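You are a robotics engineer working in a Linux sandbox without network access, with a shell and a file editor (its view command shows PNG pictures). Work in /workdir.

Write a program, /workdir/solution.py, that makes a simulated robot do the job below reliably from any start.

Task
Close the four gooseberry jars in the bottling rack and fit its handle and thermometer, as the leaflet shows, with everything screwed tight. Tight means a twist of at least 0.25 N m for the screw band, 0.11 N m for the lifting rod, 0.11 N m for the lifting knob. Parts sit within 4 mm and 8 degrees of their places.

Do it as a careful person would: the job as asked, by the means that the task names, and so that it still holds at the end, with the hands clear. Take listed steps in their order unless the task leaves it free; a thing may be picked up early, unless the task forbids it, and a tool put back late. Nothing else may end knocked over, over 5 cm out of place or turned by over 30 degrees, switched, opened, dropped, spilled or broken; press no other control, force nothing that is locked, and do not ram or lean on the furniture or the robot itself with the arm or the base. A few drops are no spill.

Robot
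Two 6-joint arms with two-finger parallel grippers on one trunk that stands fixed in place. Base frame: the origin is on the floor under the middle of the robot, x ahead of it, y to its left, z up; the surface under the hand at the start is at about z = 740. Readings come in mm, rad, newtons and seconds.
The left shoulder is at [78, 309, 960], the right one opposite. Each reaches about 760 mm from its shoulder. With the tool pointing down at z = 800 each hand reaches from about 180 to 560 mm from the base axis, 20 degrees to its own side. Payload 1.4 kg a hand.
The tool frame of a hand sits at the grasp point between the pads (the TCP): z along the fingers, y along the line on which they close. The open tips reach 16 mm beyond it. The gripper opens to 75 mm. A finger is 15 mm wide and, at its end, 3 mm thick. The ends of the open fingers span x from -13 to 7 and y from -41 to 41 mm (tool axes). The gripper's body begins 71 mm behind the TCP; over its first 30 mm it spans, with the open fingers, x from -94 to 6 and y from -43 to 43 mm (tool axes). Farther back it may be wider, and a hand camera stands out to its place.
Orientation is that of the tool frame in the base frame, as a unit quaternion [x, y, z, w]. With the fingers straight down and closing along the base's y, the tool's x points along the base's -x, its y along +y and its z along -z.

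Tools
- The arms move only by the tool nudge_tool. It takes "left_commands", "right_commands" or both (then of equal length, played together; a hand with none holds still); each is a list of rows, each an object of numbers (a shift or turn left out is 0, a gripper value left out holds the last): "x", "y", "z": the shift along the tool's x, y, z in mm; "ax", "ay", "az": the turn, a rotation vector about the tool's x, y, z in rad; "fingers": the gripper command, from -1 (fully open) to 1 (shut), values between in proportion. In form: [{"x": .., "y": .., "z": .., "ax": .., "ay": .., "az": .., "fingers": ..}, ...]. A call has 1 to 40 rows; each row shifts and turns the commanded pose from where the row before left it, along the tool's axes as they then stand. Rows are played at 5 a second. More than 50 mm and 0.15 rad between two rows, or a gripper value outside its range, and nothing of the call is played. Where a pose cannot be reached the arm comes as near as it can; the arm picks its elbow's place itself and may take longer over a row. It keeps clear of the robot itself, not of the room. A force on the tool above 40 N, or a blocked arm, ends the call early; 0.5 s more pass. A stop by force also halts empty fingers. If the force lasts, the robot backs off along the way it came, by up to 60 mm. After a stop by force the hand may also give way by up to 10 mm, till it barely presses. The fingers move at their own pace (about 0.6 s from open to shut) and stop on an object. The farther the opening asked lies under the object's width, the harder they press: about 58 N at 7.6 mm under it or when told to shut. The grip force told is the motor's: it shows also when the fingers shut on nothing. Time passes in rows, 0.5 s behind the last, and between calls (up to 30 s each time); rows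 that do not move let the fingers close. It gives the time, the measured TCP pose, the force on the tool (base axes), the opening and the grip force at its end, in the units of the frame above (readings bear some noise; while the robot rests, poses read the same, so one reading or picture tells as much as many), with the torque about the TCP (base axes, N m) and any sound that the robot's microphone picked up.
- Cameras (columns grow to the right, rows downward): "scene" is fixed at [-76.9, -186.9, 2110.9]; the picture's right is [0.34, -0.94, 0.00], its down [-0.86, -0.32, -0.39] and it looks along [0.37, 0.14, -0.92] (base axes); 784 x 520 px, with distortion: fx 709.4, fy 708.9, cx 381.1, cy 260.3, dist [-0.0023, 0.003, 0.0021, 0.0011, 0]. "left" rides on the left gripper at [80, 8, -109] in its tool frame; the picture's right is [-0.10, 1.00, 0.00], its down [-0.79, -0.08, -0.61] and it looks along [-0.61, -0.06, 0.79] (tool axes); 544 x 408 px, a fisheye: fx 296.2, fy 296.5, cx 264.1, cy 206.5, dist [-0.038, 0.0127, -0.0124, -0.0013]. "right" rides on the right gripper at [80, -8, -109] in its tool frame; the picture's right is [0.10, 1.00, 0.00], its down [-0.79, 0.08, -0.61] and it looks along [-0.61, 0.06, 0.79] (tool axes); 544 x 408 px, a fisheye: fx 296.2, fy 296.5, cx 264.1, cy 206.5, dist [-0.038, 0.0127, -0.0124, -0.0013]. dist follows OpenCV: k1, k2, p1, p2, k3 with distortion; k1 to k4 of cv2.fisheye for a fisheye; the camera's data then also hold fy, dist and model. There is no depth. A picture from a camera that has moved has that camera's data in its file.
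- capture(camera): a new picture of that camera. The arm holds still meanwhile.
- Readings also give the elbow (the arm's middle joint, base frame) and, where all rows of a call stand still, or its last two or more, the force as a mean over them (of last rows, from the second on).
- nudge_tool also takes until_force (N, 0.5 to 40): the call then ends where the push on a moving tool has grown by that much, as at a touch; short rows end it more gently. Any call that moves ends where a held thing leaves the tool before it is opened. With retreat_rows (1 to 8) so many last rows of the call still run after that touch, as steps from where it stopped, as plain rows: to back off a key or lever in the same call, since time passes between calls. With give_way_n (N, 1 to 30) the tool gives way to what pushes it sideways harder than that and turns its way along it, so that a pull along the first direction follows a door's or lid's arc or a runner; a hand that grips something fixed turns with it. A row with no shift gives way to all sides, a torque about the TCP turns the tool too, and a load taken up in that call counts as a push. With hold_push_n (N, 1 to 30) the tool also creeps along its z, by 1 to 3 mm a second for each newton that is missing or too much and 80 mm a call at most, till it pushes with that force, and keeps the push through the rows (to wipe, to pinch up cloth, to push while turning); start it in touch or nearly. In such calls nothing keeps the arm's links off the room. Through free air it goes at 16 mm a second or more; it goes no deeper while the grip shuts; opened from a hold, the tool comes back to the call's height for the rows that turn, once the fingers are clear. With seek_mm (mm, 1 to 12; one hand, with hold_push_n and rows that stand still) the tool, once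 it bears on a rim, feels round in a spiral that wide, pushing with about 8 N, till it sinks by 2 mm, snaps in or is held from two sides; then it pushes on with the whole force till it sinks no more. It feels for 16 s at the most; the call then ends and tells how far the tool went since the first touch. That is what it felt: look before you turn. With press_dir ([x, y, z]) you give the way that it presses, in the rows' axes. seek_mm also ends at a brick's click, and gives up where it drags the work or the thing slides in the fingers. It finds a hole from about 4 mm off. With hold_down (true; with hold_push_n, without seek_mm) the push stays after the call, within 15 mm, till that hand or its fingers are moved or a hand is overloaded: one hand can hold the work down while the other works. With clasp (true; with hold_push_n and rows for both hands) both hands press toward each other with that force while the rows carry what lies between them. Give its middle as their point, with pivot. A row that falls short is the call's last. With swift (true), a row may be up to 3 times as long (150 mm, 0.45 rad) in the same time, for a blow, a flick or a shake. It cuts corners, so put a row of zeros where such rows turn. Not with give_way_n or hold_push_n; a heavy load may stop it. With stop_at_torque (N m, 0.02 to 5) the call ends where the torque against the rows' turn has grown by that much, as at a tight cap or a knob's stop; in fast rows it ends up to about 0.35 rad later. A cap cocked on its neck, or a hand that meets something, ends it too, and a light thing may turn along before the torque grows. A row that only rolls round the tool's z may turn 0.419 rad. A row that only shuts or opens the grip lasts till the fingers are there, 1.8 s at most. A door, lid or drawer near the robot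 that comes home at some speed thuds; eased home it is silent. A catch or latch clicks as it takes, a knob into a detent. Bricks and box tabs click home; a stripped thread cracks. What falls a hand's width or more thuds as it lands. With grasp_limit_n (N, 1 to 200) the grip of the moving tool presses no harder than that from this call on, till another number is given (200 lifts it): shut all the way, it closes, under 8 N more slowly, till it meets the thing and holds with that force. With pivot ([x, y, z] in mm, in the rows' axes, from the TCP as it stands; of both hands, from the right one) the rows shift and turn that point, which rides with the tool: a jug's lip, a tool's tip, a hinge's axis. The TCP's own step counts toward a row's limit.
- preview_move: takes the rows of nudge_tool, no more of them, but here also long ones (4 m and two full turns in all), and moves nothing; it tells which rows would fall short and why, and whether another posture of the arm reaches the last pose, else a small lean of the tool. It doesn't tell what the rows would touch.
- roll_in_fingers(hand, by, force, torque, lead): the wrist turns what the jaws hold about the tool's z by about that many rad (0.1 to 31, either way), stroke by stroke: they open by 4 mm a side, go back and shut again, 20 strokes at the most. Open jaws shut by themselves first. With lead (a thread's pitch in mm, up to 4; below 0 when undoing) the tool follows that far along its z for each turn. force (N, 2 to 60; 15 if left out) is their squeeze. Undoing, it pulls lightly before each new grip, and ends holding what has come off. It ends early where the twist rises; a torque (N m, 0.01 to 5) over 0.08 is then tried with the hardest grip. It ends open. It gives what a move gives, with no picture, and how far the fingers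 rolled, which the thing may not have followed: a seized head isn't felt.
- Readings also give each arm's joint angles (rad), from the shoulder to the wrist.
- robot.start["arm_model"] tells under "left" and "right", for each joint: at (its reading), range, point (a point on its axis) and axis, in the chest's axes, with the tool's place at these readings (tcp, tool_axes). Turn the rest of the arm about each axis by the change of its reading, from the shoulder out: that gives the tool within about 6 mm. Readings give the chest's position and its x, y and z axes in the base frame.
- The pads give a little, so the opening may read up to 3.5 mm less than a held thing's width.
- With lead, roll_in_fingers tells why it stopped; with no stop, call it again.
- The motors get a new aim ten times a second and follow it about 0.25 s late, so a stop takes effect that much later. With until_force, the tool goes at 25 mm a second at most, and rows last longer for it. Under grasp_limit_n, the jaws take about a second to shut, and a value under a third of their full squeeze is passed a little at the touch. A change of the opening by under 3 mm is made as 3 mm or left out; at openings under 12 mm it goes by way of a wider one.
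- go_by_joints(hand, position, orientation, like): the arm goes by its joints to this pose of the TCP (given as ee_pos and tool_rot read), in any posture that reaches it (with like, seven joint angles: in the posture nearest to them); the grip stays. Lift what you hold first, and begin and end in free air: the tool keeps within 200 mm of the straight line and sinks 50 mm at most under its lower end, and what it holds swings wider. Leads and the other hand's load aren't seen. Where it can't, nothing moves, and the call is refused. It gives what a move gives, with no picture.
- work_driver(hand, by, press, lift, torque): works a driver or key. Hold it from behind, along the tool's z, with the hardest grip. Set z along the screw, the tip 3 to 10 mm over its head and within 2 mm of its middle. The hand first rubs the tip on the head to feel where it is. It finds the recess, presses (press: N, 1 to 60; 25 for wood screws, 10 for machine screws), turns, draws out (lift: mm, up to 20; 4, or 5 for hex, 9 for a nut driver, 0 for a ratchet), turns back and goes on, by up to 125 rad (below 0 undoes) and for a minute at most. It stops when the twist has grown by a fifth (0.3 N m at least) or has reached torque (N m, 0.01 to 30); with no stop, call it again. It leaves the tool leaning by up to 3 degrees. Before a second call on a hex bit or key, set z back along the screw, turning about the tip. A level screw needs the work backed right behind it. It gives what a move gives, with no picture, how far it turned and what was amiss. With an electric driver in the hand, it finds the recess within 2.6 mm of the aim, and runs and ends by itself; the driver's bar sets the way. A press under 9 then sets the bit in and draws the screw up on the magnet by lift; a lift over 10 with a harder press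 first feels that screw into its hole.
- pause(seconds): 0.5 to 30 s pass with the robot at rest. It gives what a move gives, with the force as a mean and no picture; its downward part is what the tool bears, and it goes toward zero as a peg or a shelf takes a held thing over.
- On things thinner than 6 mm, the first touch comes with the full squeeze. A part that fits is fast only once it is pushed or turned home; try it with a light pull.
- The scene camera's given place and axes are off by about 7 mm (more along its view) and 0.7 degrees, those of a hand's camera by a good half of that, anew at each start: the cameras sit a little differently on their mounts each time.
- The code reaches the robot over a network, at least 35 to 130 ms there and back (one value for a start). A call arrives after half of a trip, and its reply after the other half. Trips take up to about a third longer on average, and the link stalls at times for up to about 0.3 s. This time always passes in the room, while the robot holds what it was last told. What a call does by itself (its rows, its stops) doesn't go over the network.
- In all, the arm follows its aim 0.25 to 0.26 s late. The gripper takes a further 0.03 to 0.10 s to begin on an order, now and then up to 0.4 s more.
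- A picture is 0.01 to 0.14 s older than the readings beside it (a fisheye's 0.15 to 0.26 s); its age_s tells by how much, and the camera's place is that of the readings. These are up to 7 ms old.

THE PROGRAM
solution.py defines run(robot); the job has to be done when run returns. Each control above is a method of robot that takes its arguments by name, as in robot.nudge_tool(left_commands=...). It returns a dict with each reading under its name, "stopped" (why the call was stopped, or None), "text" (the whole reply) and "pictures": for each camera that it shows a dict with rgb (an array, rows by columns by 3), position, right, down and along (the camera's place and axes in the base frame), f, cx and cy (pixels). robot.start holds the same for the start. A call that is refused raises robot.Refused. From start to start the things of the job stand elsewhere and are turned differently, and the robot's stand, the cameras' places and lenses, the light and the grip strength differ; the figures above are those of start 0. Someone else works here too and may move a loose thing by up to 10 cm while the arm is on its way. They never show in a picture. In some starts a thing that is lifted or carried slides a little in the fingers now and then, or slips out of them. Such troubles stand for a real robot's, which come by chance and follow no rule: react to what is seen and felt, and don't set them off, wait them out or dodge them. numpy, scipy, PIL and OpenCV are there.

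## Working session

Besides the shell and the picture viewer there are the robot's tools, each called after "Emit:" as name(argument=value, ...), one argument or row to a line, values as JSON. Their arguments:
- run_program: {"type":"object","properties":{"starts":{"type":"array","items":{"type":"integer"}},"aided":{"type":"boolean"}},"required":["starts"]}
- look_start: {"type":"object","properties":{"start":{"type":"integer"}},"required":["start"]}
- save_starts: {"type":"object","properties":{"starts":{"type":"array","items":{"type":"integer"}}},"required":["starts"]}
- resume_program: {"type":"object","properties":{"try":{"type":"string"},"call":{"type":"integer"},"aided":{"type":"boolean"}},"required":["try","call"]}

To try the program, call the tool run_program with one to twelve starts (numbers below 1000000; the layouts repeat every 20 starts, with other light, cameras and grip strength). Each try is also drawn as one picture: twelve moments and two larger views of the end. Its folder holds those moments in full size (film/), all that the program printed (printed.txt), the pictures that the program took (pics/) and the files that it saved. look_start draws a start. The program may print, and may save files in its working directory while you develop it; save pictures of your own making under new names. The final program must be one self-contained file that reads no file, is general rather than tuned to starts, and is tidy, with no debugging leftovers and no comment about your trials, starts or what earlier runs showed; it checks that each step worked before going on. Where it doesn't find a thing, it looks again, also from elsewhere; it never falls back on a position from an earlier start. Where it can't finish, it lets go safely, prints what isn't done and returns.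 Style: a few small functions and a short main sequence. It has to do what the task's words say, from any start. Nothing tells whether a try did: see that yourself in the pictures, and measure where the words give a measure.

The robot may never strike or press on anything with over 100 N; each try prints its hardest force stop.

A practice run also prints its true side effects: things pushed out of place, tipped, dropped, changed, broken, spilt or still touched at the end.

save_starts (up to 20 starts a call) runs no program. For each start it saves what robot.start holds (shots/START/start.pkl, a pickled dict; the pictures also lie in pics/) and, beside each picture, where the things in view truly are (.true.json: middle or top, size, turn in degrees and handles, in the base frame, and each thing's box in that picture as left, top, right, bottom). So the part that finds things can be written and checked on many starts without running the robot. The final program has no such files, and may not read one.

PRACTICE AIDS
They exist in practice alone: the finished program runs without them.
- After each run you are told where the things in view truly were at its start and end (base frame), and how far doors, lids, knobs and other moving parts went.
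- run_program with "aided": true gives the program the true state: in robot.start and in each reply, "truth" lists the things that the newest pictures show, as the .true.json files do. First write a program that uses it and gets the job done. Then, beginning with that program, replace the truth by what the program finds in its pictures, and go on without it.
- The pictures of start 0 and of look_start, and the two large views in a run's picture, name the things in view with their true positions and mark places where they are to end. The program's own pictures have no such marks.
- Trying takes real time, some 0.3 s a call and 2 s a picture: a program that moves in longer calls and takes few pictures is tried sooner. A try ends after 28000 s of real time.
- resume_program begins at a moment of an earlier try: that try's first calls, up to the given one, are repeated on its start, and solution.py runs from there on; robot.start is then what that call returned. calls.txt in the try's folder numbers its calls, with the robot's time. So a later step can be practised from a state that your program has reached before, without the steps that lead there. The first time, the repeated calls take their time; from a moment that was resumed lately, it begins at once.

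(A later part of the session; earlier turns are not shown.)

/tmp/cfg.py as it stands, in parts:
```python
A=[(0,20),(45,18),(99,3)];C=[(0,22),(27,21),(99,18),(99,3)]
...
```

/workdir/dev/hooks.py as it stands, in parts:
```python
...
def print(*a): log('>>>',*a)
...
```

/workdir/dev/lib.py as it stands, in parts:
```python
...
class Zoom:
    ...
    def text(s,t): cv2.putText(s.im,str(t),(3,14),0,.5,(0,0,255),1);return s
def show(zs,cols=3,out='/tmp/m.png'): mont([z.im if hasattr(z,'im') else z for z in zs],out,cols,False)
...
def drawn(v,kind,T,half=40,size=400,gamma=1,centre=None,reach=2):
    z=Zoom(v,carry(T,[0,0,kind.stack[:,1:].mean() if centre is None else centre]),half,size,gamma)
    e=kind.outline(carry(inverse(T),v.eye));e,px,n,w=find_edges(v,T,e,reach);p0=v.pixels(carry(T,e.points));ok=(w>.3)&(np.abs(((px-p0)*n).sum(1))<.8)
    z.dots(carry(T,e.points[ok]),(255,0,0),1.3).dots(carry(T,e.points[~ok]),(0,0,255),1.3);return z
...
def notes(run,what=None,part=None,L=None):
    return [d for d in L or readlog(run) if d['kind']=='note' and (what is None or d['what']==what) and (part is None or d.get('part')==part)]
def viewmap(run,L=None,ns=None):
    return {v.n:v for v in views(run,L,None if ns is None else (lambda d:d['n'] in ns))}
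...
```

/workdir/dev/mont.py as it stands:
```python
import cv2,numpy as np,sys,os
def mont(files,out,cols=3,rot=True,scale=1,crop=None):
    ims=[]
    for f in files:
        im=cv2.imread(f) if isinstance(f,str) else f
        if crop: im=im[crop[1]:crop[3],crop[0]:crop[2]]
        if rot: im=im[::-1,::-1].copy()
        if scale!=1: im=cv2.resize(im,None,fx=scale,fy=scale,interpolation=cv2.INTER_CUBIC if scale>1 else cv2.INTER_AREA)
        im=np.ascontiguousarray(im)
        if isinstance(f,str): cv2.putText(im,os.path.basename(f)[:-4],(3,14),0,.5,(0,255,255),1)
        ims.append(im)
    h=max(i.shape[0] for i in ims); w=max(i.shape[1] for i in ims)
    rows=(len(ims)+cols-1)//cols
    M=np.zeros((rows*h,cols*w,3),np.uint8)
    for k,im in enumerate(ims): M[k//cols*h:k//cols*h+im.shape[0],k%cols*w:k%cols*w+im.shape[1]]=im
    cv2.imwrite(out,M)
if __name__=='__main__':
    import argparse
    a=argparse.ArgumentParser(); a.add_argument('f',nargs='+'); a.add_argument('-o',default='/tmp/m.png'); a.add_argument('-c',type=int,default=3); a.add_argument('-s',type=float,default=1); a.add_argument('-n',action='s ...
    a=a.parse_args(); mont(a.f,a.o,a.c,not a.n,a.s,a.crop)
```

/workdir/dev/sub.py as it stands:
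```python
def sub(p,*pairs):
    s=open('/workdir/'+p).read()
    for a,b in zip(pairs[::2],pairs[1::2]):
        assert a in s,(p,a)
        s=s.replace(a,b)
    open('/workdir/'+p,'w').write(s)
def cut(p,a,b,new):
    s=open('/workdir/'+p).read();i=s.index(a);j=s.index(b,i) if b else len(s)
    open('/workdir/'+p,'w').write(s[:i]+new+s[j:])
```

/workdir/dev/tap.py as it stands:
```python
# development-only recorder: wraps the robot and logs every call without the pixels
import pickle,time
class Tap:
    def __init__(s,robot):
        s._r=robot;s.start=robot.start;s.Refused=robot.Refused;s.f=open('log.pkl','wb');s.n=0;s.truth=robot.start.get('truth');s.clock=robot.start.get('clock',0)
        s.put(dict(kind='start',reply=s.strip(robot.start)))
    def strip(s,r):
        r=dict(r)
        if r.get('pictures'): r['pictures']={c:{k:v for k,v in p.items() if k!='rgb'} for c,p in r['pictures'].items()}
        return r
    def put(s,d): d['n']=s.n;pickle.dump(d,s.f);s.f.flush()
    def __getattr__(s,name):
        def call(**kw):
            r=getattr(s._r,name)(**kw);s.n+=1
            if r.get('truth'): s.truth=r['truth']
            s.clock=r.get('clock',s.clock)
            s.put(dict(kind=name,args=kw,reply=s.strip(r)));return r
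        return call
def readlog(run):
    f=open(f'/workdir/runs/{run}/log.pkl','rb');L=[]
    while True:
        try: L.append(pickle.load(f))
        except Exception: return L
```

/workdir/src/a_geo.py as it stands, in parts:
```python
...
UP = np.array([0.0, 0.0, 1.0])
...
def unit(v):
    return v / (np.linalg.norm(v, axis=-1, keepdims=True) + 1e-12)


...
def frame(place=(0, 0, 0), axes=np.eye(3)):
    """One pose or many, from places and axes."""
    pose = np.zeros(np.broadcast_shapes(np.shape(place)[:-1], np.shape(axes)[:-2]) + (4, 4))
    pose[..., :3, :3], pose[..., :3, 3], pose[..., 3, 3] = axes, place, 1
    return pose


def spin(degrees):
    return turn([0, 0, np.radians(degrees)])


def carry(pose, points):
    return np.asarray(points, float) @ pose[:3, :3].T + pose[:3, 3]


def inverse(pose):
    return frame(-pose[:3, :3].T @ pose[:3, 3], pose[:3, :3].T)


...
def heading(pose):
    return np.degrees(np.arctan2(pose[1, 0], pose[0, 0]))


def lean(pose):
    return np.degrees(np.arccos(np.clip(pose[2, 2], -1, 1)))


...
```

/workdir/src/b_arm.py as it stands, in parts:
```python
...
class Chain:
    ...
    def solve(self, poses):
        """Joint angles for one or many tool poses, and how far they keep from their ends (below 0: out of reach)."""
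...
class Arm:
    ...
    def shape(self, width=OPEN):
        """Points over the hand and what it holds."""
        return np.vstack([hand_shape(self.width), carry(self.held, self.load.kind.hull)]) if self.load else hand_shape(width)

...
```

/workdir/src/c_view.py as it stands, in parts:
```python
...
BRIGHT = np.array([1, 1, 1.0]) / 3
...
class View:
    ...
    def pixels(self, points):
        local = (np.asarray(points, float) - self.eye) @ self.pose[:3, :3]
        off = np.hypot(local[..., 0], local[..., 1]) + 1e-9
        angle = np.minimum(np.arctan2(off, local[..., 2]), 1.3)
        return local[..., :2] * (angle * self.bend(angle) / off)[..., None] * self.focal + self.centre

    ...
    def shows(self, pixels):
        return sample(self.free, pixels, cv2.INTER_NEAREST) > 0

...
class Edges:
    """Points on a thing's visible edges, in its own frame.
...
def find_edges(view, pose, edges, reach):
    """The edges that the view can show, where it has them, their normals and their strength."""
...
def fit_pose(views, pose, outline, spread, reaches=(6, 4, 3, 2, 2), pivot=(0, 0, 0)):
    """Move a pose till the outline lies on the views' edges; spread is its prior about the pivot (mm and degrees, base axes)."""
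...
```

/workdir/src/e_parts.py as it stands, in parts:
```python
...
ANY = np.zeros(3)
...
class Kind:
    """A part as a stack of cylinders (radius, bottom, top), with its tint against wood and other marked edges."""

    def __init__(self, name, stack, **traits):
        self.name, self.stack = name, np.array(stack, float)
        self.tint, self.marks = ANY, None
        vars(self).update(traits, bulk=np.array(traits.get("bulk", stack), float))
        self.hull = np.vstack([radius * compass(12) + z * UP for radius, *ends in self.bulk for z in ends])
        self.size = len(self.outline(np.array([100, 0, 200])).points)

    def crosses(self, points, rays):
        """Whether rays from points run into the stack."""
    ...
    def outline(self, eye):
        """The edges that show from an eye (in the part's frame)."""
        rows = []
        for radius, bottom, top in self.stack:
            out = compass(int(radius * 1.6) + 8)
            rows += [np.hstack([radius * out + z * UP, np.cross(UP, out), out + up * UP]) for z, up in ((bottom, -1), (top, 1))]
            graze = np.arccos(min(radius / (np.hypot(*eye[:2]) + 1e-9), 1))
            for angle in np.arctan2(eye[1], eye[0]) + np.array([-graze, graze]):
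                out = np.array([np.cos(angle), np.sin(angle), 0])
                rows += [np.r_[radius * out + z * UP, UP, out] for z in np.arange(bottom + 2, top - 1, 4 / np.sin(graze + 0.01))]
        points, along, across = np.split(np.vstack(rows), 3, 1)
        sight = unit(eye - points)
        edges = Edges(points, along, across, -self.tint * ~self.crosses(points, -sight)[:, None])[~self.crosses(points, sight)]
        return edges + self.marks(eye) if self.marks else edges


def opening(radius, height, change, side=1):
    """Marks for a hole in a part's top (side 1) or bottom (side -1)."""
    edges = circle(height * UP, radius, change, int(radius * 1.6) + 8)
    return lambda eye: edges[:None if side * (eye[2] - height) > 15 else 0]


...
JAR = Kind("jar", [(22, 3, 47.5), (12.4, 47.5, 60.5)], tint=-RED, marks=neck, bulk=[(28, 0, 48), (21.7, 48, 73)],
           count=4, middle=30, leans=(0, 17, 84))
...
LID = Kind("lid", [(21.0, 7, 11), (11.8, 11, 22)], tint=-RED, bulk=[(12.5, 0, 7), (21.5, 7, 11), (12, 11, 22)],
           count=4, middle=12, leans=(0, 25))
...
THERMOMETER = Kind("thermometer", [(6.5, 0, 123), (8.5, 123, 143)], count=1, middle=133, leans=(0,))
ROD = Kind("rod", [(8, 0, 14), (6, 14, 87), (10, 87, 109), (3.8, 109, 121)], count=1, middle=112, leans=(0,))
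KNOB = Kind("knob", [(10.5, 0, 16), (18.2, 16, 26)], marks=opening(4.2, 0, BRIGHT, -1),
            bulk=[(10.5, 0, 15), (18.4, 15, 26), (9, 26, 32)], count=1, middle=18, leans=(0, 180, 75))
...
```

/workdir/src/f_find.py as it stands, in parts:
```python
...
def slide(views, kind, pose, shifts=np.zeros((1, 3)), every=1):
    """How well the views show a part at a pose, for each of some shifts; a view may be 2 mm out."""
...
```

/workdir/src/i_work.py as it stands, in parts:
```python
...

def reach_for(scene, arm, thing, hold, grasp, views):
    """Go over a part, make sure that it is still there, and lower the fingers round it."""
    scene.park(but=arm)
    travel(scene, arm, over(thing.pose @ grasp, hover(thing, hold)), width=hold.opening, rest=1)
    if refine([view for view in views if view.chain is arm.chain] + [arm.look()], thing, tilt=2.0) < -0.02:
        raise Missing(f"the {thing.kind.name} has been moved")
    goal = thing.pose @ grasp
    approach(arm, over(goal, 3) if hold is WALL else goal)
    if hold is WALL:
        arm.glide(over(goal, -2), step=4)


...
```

View /tmp/m.png

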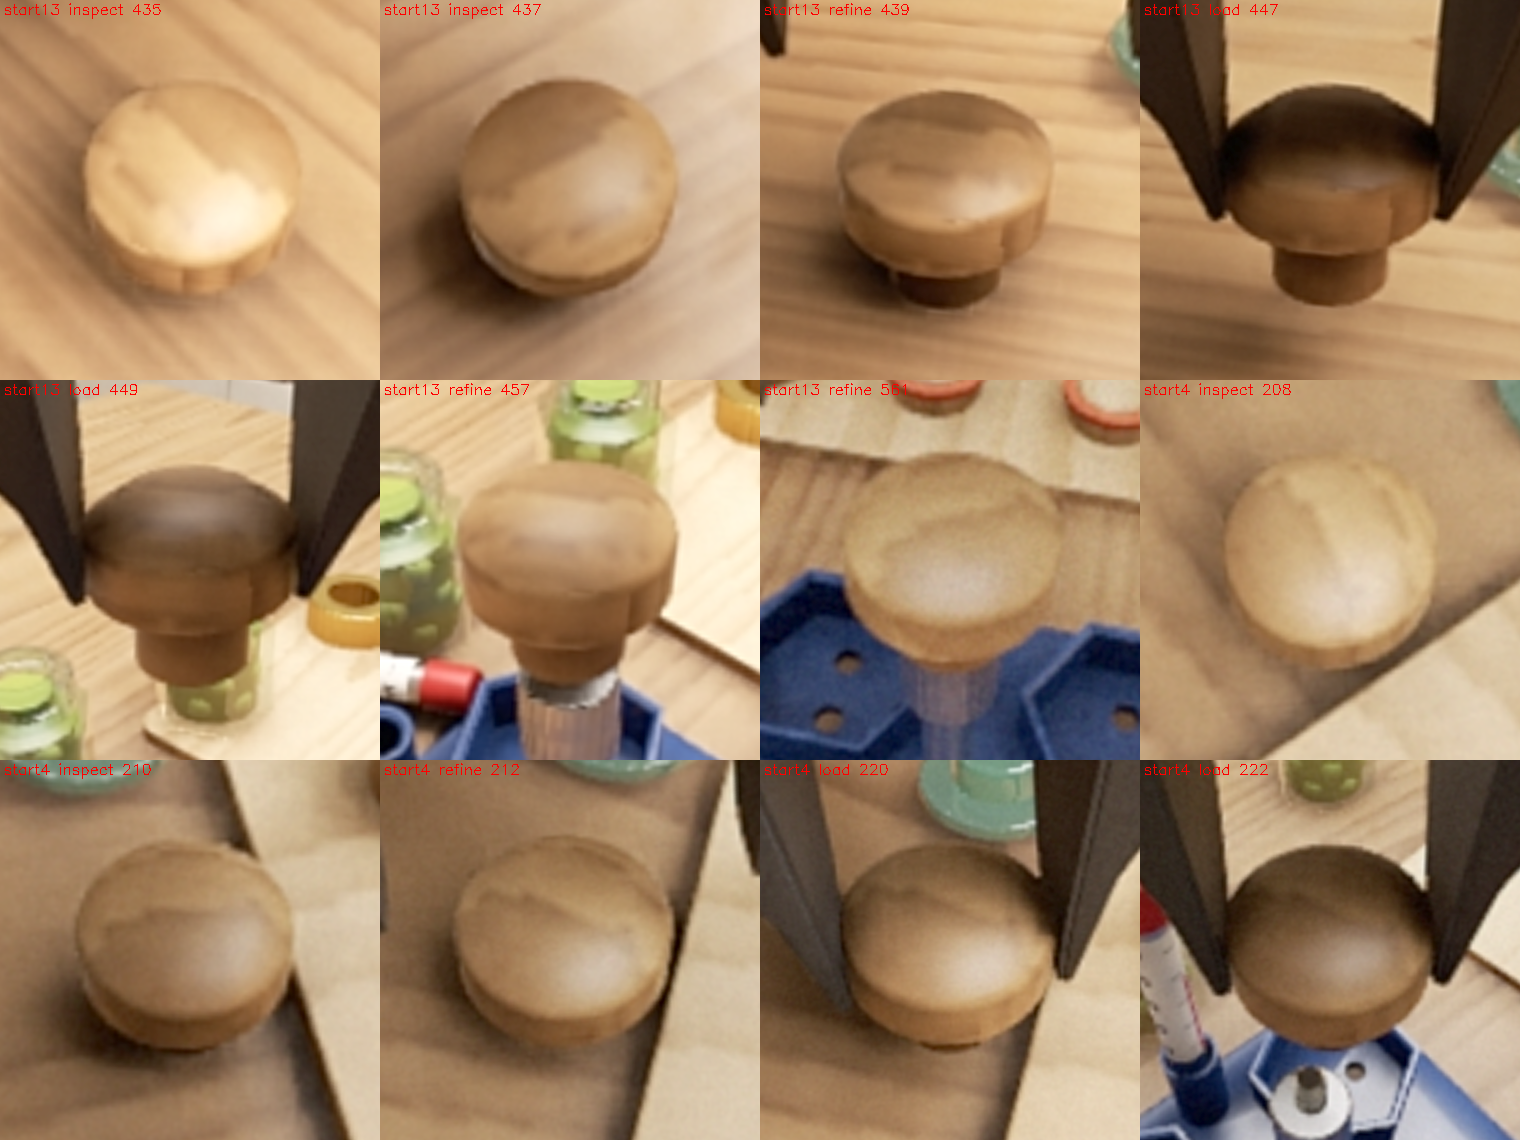

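```bash
cd /workdir; cat > /tmp/a.py <<'EOF'
from sub import *
sub('src/e_parts.py','''        self.tint, self.marks = ANY, None
''','''        self.tint, self.marks, self.smooth = ANY, None, np.inf
''','''    """A part as a stack of cylinders (radius, bottom, top), with its tint against wood and other marked edges."""''',
'''    """A part as a stack of cylinders (radius, bottom, top), with its tint against wood and other marked edges.

    Above the height smooth the stack stands for a rounded shape, of which only the silhouette shows."""''',
'''        edges = Edges(points, along, across, -self.tint * ~self.crosses(points, -sight)[:, None])[~self.crosses(points, sight)]
''','''        outer = ~self.crosses(points, -sight)
        edges = Edges(points, along, across, -self.tint * outer[:, None])
        edges = edges[~self.crosses(points, sight) & (outer | (points[:, 2] < self.smooth))]
''')
EOF
dev/py /tmp/a.py
cat > dev/shapefit.py <<'EOF'
from lib import *
def groups(part,runs,whats=('refine','load')):
    """(views, pose, what, run) for a part: table groups (inspect+refine) and in-hand single views"""
    out=[]
    for run in runs:
        L=readlog(run);N=[d for d in notes(run,part=part,L=L) if 'views' in d and d['what'] in whats]
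        V=viewmap(run,L,{n for d in N for n in d['views']})
        for d in N: out.append(dict(views=[V[n] for n in d['views']],pose=d['pose'],what=d.get('by',d['what']),run=run,n=d['n']))
    return out
def snap(g,kind,levels=(740,750)):
    p=g['pose']
    if g['what']=='reach_for' and lean(p)<6:
        z=min(levels,key=lambda z:abs(z-p[2,3]));mid=carry(p,kind.middle*UP)
        g['pose']=frame([*mid[:2],z],spin(heading(p)));g['spread']=[2,2,.5,.01,.01,.01]
    else: g['spread']=[2,2,2,1,1,.1]
def fitall(G,kind):
    for g in G:
        f=fit_pose(g['views'],g['pose'],kind.outline,g['spread'],(4,3,2,2),kind.middle*UP);g['fit']=f;g['score']=np.array([np.max(slide([v],kind,f.pose)) for v in g['views']])
def dims(G,kind,reach=2.5):
    """least squares changes of each circle's radius and height and each side's radius"""
    keys={};rows=[]
    for gi,g in enumerate(G):
        T=g['fit'].pose
        for v in g['views']:
            e,px,n,w=find_edges(v,T,kind.outline(carry(inverse(T),v.eye)),reach);P=e.points
            f=lambda Q:(v.pixels(carry(T,Q))*n).sum(1);f0=f(P);miss=(px*n).sum(1)-f0
            rad=unit(P*[1,1,0]);dr=(f(P+.1*rad)-f0)*10;dz=(f(P+.1*UP)-f0)*10;dx=(f(P+[.1,0,0])-f0)*10;dy=(f(P+[0,.1,0])-f0)*10
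            for i in range(len(P)):
                r=round(float(np.hypot(*P[i,:2])),1);k=(r,'side') if abs(e.along[i,2])>.9 else (r,round(float(P[i,2]),1))
                rows.append((keys.setdefault(k,len(keys)),gi,dr[i],dz[i],dx[i],dy[i],miss[i],w[i]))
    R=np.array(rows);K=len(keys);A=np.zeros((len(R),2*K+3*len(G)));i=np.arange(len(R));k=R[:,0].astype(int);gi=R[:,1].astype(int)
    side=np.array([kk[1]=='side' for kk in keys])[k]
    A[i,2*k]=R[:,2];A[i,2*k+1]=R[:,3]*~side;A[i,2*K+3*gi]=R[:,4];A[i,2*K+3*gi+1]=R[:,5];A[i,2*K+3*gi+2]=R[:,3]
    prior=np.r_[np.full(2*K,1/1.5**2),np.ravel([1/np.array(g['spread'][:3])**2 for g in G])];x=np.zeros(A.shape[1])
    for it in range(8):
        res=R[:,6]-A@x;w=R[:,7]/(1+(res/(1.5 if it<4 else .9))**2)**2*.5;H=(A.T*w)@A+np.diag(prior);x=np.linalg.solve(H,A.T@(w*R[:,6]))
    sd=np.sqrt(np.diag(np.linalg.inv(H)))
    for kk,j in sorted(keys.items(),key=lambda a:(a[0][0],str(a[0][1]))):
        m=k==j;print(f'{str(kk):16s} n {m.sum():5d} met {np.mean(R[m,7]*(abs(res[m])<.8)):.2f} r {kk[0]+x[2*j]:.2f}±{sd[2*j]:.2f}',"" if kk[1]=='side' else f'z {kk[1]+x[2*j+1]:.2f}±{sd[2*j+1]:.2f}')
def report(G):
    for w in sorted({g['what'] for g in G}): print(w,'share',np.array([g['fit'].share for g in G if g['what']==w]),'score',np.array([g['score'][-1] for g in G if g['what']==w]))
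R38=['038_start%d'%s for s in(1,4,8,9,13)]
EOF
cat > /tmp/a.py <<'EOF'
from shapefit import *
G=groups('knob',R38)
K=Kind("knob", [(10.5, 0, 15), (18.2, 15, 25),(14.5,25,27.5),(10,27.5,29.4),(5,29.4,30.4)],smooth=25.5, middle=18)
G=[g for g in G if lean(g['pose'])<15]
for g in G: snap(g,K)
fitall(G,K);report(G);dims(G,K)
show([drawn(g['views'][-1],K,g['fit'].pose,30,380,.8).text(g['run'][4:]+g['what']) for g in G[:12]],4)
EOF
dev/py /tmp/a.py
```

```text
check_seated share [0.44 0.34 0.39 0.58] score [0.12 0.2  0.22 0.31]
load share [0.58 0.53 0.67 0.44 0.35 0.27 0.42 0.53 0.57 0.39 0.44 0.37 0.42 0.43 0.35] score [0.22 0.26 0.28 0.3  0.2  0.14 0.18 0.23 0.27 0.17 0.19 0.15 0.17 0.23 0.14]
reach_for share [0.47 0.3  0.25 0.32 0.32] score [0.27 0.17 0.14 0.28 0.15]
(10.0, 29.4)     n    51 met 0.35 r 11.10±0.88 z 28.81±0.47
(10.5, 0.0)      n   241 met 0.85 r 10.63±0.14 z -0.19±0.31
(10.5, 15.0)     n    26 met 0.15 r 10.66±0.62 z 15.00±0.50
(10.5, 'side')   n    32 met 1.00 r 10.72±0.14 
(14.5, 25.0)     n   487 met 0.17 r 14.53±0.14 z 24.57±0.32
(14.5, 27.5)     n    86 met 0.19 r 14.34±0.52 z 28.09±0.41
(18.2, 15.0)     n   540 met 0.57 r 18.52±0.10 z 15.61±0.28
(18.2, 25.0)     n   979 met 0.40 r 18.26±0.06 z 25.57±0.25
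(18.2, 'side')   n    76 met 0.42 r 18.33±0.17 
```

View /tmp/m.png

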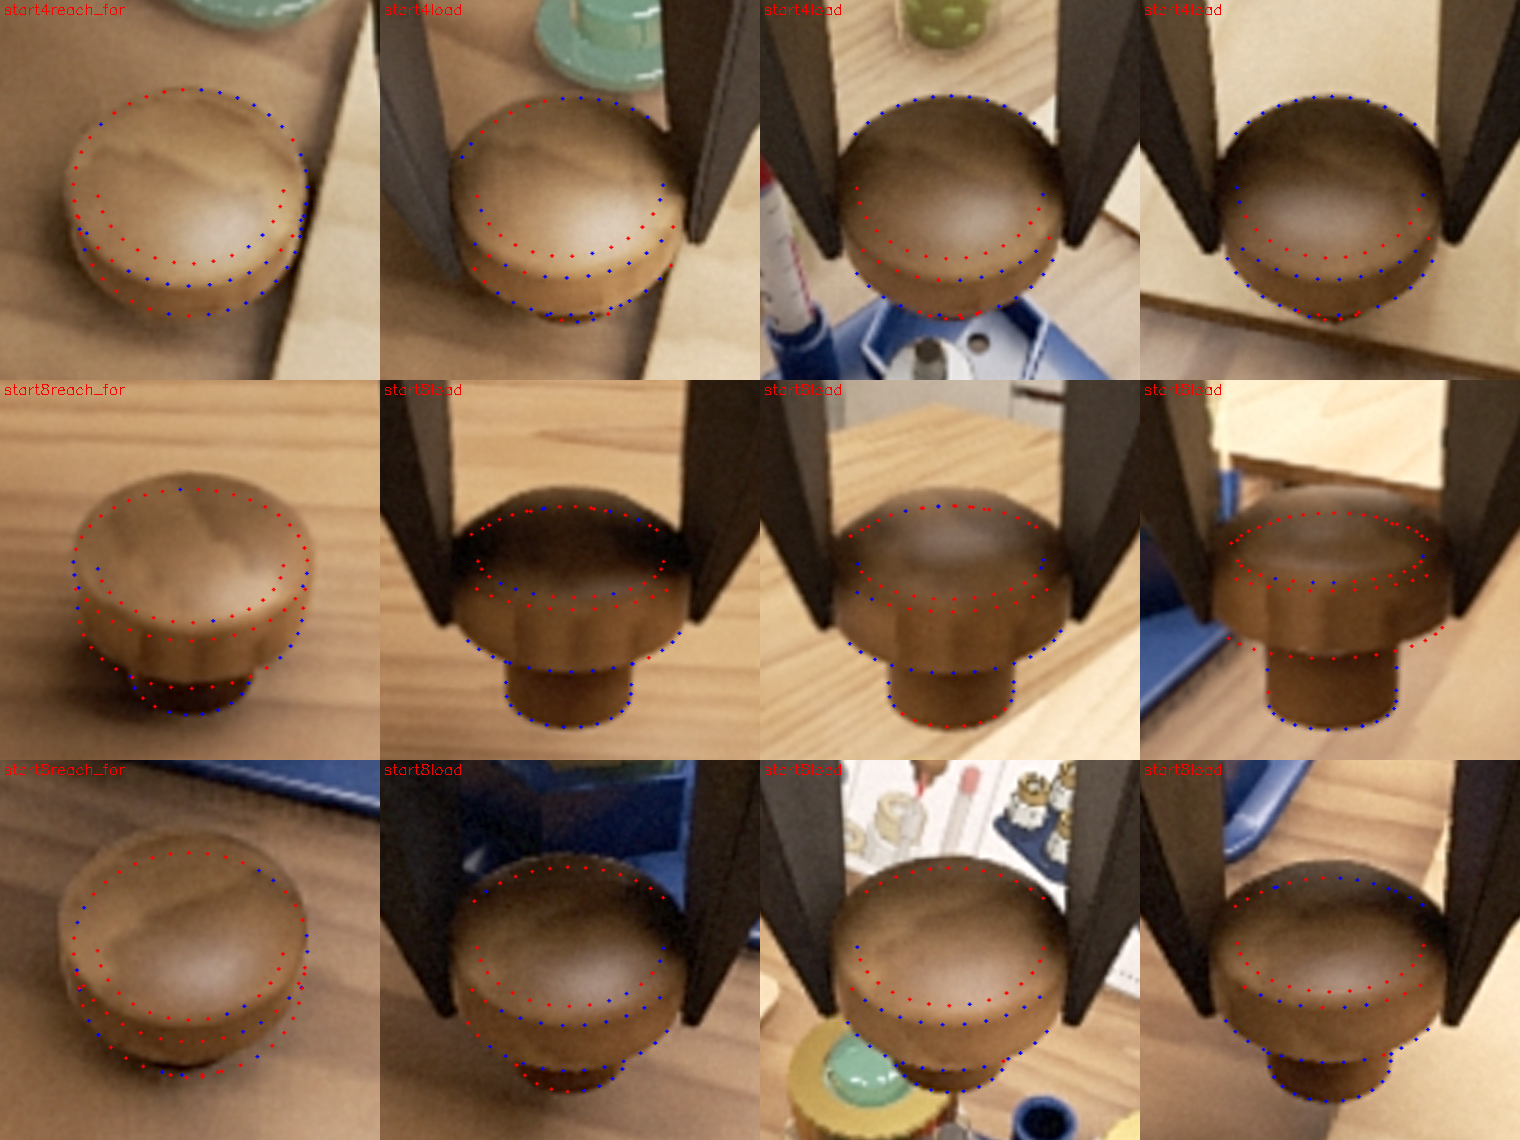

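```bash
cd /workdir; cat > /tmp/a.py <<'EOF'
from shapefit import *
G=groups('knob',R38)
G=[g for g in G if lean(g['pose'])<15]
def mk(b,t,h): return Kind("knob", [(10.6, 0, b), (18.3, b, t)]+[(r,t+.3,t+h*(1-(r/18.3)**2)) for r in(15,11,6)],smooth=t+.1, middle=18)
for g in G:
    snap(g,mk(15,27,5))
    if g['what']=='load': g['spread']=[3,3,3,2,2,.1]
for b,t,h in [(15,27,5),(15,28,5),(15,29,4),(15,29,5),(16,29,5),(16,30,4),(14,28,5),(15,28,4),(15,28,6)]:
    K=mk(b,t,h);fitall(G,K);print(b,t,h,round(np.mean([g['fit'].count for g in G]),1),round(np.mean([g['score'][-1] for g in G]),3))
K=mk(15,28,5);fitall(G,K);report(G);dims(G,K)
show([drawn(g['views'][-1],K,g['fit'].pose,30,380,.8).text(g['run'][4:]+g['what']) for g in G[:12]],4)
EOF
dev/py /tmp/a.py
```

```text
15 27 5 48.1 0.362
15 28 5 48.5 0.347
15 29 4 46.8 0.31
15 29 5 47.4 0.314
16 29 5 51.8 0.359
16 30 4 48.5 0.332
14 28 5 44.5 0.298
15 28 4 48.5 0.35
15 28 6 50.1 0.358
check_seated share [0.4  0.56 0.57 0.67] score [0.35 0.42 0.38 0.42]
load share [0.67 0.79 0.74 0.66 0.36 0.68 0.62 0.83 0.58 0.46 0.45 0.68 0.57 0.47 0.47] score [0.3  0.38 0.31 0.39 0.28 0.33 0.28 0.37 0.32 0.17 0.22 0.34 0.26 0.31 0.32]
reach_for share [0.5  0.63 0.5  0.58 0.59] score [0.38 0.5  0.34 0.52 0.45]
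(6.0, 32.5)      n    12 met 0.99 r 6.03±1.39 z 32.80±0.50
(10.6, 0.0)      n   231 met 0.88 r 10.66±0.14 z 0.18±0.32
(10.6, 15.0)     n    26 met 0.11 r 10.74±0.61 z 15.40±0.51
(10.6, 'side')   n    28 met 1.00 r 10.71±0.15 
(11.0, 31.2)     n    43 met 0.41 r 11.17±1.06 z 31.58±0.47
(15.0, 29.6)     n    57 met 0.50 r 15.42±0.95 z 30.54±0.52
(18.3, 15.0)     n   545 met 0.65 r 18.35±0.09 z 15.75±0.29
(18.3, 28.0)     n   996 met 0.61 r 18.39±0.05 z 27.92±0.24
(18.3, 'side')   n   114 met 0.55 r 18.44±0.12 
```

```bash
cd /workdir; cat > /tmp/a.py <<'EOF'
from sub import *
cut('src/e_parts.py','KNOB = Kind','KINDS =','''KNOB = Kind("knob", [(10.6, 0, 16), (18.4, 16, 28), (15, 28.3, 30), (11, 28.3, 31.6), (6, 28.3, 33)], smooth=28.1,
            marks=opening(4.2, 0, BRIGHT, -1), count=1, middle=20, leans=(0, 180, 90, 62))
''')
EOF
dev/py /tmp/a.py
cat > /tmp/a.py <<'EOF'
from shapefit import *
G=groups('jar',R38);K=JAR
for g in G: snap(g,K)
G=[g for g in G if lean(g['pose'])<6]
fitall(G,K);report(G);dims(G,K)
S=[g for g in G if g['what']=='reach_for'][::2][:4]+[g for g in G if g['what']=='load'][::5][:4]+[g for g in G if g['what']=='check_seated'][::2][:4]
show([drawn(g['views'][-1],K,g['fit'].pose,48,380,.8,36).text(g['run'][4:]+g['what']) for g in S],4)
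EOF
dev/py /tmp/a.py
```

```text
check_seated share [0.46 0.31 0.45 0.41 0.41 0.43 0.37 0.41 0.3  0.3  0.27] score [0.27 0.2  0.2  0.15 0.23 0.25 0.21 0.17 0.14 0.13 0.02]
load share [0.25 0.3  0.38 0.32 0.23 0.24 0.34 0.29 0.27 0.34 0.26 0.33 0.36 0.37 0.38 0.34 0.27 0.25 0.3  0.36 0.46 0.4  0.34 0.26 0.34 0.32 0.24 0.24 0.28] score [ 0.13  0.06  0.19  0.17 -0.04 -0.02  0.08  0.13  0.09  0.06  0.07  0.11  0.16  0.17  0.22  0.22  0.07  0.13  0.07  0.2   0.2   0.17  0.18  0.09  0.19  0.14  0.03  0.05  0.05]
reach_for share [0.39 0.39 0.36 0.34 0.36 0.25 0.37 0.32 0.14 0.17] score [ 0.23  0.19  0.23  0.17  0.21  0.07  0.22  0.15 -0.04  0.03]
(12.4, 47.5)     n   878 met 0.32 r 12.31±0.08 z 47.94±0.22
(12.4, 60.5)     n  1769 met 0.43 r 12.70±0.04 z 60.98±0.17
(12.4, 'side')   n   396 met 0.39 r 12.82±0.06 
(21.7, 68.5)     n  2590 met 0.59 r 21.58±0.03 z 68.77±0.16
(21.7, 'side')   n   342 met 0.58 r 21.85±0.07 
(22.0, 3.0)      n  1277 met 0.05 r 21.64±0.24 z 2.95±0.53
(22.0, 47.5)     n  2258 met 0.32 r 22.03±0.05 z 47.84±0.18
(22.0, 'side')   n  1374 met 0.09 r 22.23±0.08 
```

View /tmp/m.png

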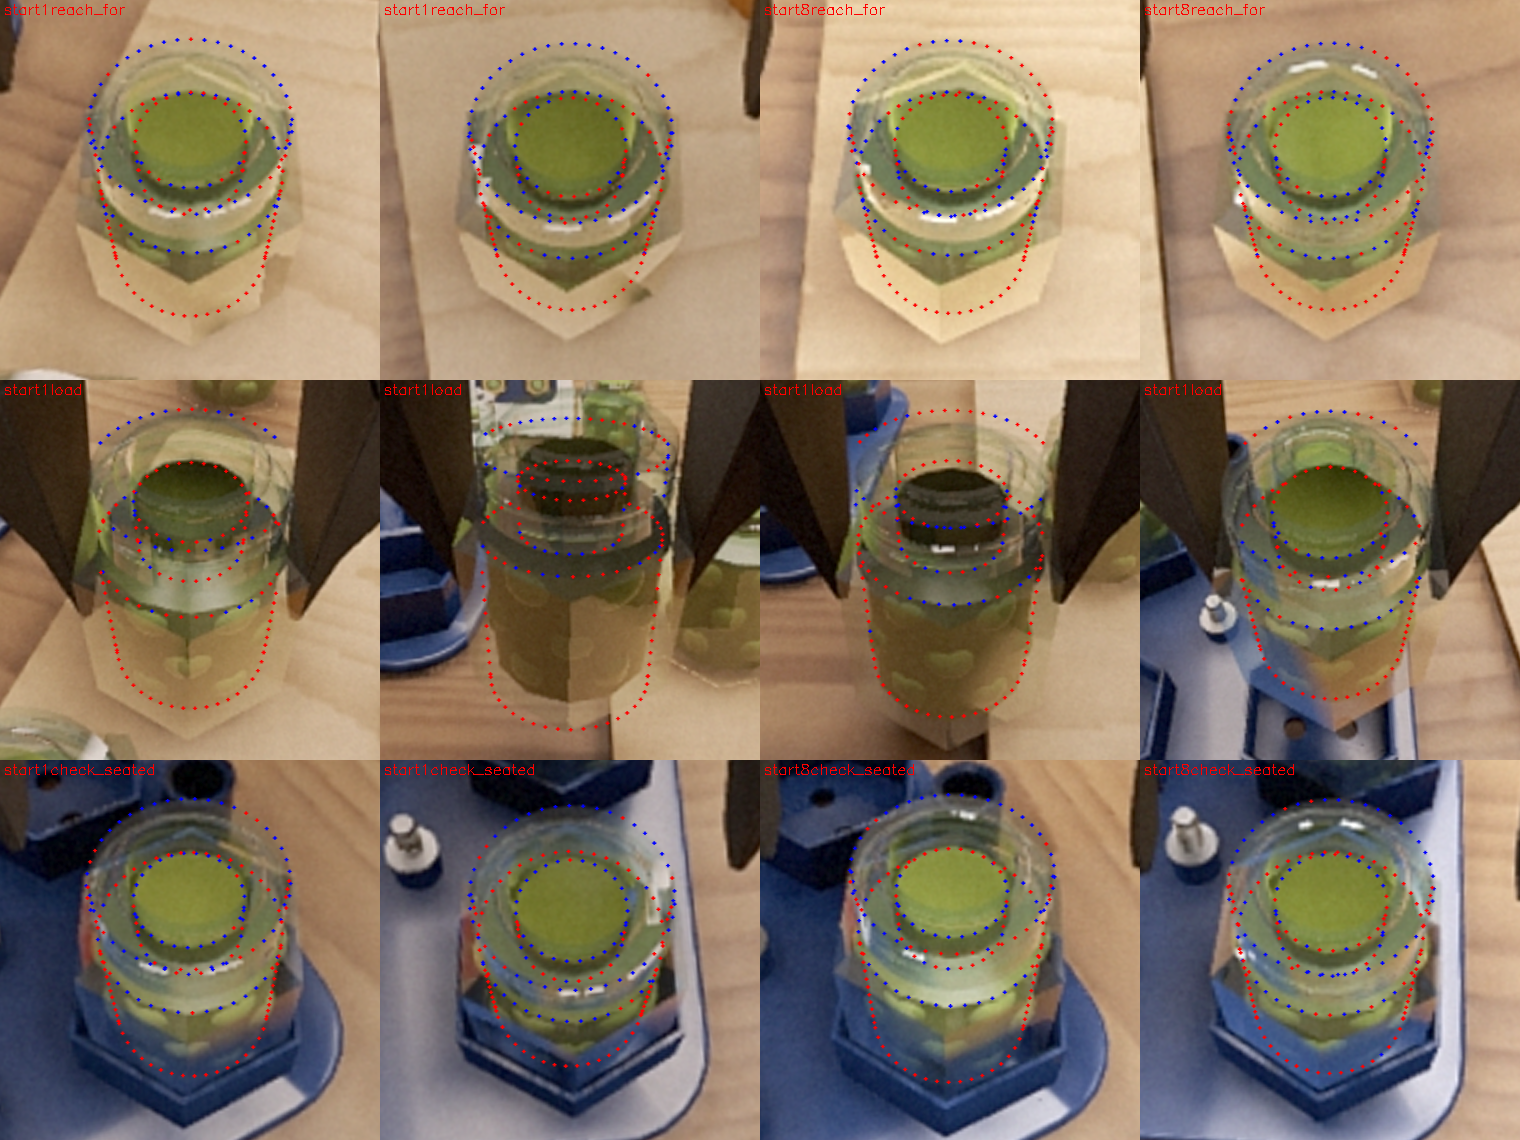

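```bash
cd /workdir; cat > /tmp/a.py <<'EOF'
from shapefit import *
G=groups('thermometer',R38);K=THERMOMETER
for g in G:
    snap(g,K,(750,))
    if g['what']=='load': g['spread']=[3,3,3,2,4,.1]
fitall(G,K);report(G);dims(G,K)
S=[g for g in G if g['what']=='reach_for'][:2]+[g for g in G if g['what']=='load'][1::2][:2]
Z=[drawn(g['views'][-1],K,g['fit'].pose,75,380,.8,90).text(g['run'][4:]+g['what']) for g in S]
Z+=[drawn(g['views'][-1],K,g['fit'].pose,25,380,.8,125).text(g['run'][4:]+g['what']) for g in S]
G=groups('lid',R38);K=LID
for g in G: snap(g,K)
G=[g for g in G if lean(g['pose'])<6]
fitall(G,K);report(G);dims(G,K)
S=[g for g in G if g['what']=='reach_for'][::2][:2]+[g for g in G if g['what']=='load'][::5][:1]+[g for g in G if g['what']=='check_seated'][::2][:1]
Z+=[drawn(g['views'][-1],K,g['fit'].pose,32,380,.8,12).text(g['run'][4:]+g['what']) for g in S]
show(Z,4)
EOF
dev/py /tmp/a.py
```

```text
check_seated share [0.52 0.18 0.42 0.31] score [ 0.15 -0.08  0.2  -0.11]
load share [0.68 0.64 0.51 0.67 0.76 0.61 0.55 0.66 0.64 0.49 0.67 0.69 0.63 0.55] score [0.2  0.21 0.18 0.21 0.21 0.14 0.14 0.18 0.21 0.12 0.2  0.22 0.1  0.08]
reach_for share [0.32 0.39 0.42 0.4 ] score [0.1  0.15 0.12 0.05]
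(6.5, 0.0)       n   199 met 0.50 r 6.72±0.23 z 1.03±0.84
(6.5, 'side')    n  1676 met 0.53 r 6.74±0.04 
(8.5, 123.0)     n   258 met 0.59 r 8.05±0.15 z 122.79±0.32
(8.5, 143.0)     n   458 met 0.37 r 8.18±0.11 z 142.78±0.28
(8.5, 'side')    n   160 met 0.68 r 8.20±0.09 
check_seated share [0.59 0.55 0.51 0.73 0.61 0.55] score [0.31 0.27 0.22 0.28 0.28 0.31]
load share [0.56 0.67 0.67 0.64 0.33 0.49 0.66 0.59 0.7  0.44 0.58] score [0.17 0.18 0.21 0.2  0.1  0.2  0.23 0.25 0.27 0.23 0.3 ]
reach_for share [0.6  0.54 0.37 0.5  0.45 0.43] score [0.27 0.33 0.21 0.28 0.35 0.31]
(11.8, 11.0)     n   429 met 0.63 r 12.24±0.11 z 11.71±0.29
(11.8, 22.0)     n   801 met 0.47 r 11.53±0.05 z 21.20±0.22
(11.8, 'side')   n   102 met 0.43 r 11.49±0.13 
(21.0, 11.0)     n  1190 met 0.71 r 21.02±0.04 z 11.13±0.23
(21.0, 7.0)      n   651 met 0.51 r 20.64±0.09 z 7.33±0.28
(21.0, 'side')   n    70 met 0.72 r 21.11±0.12 
```

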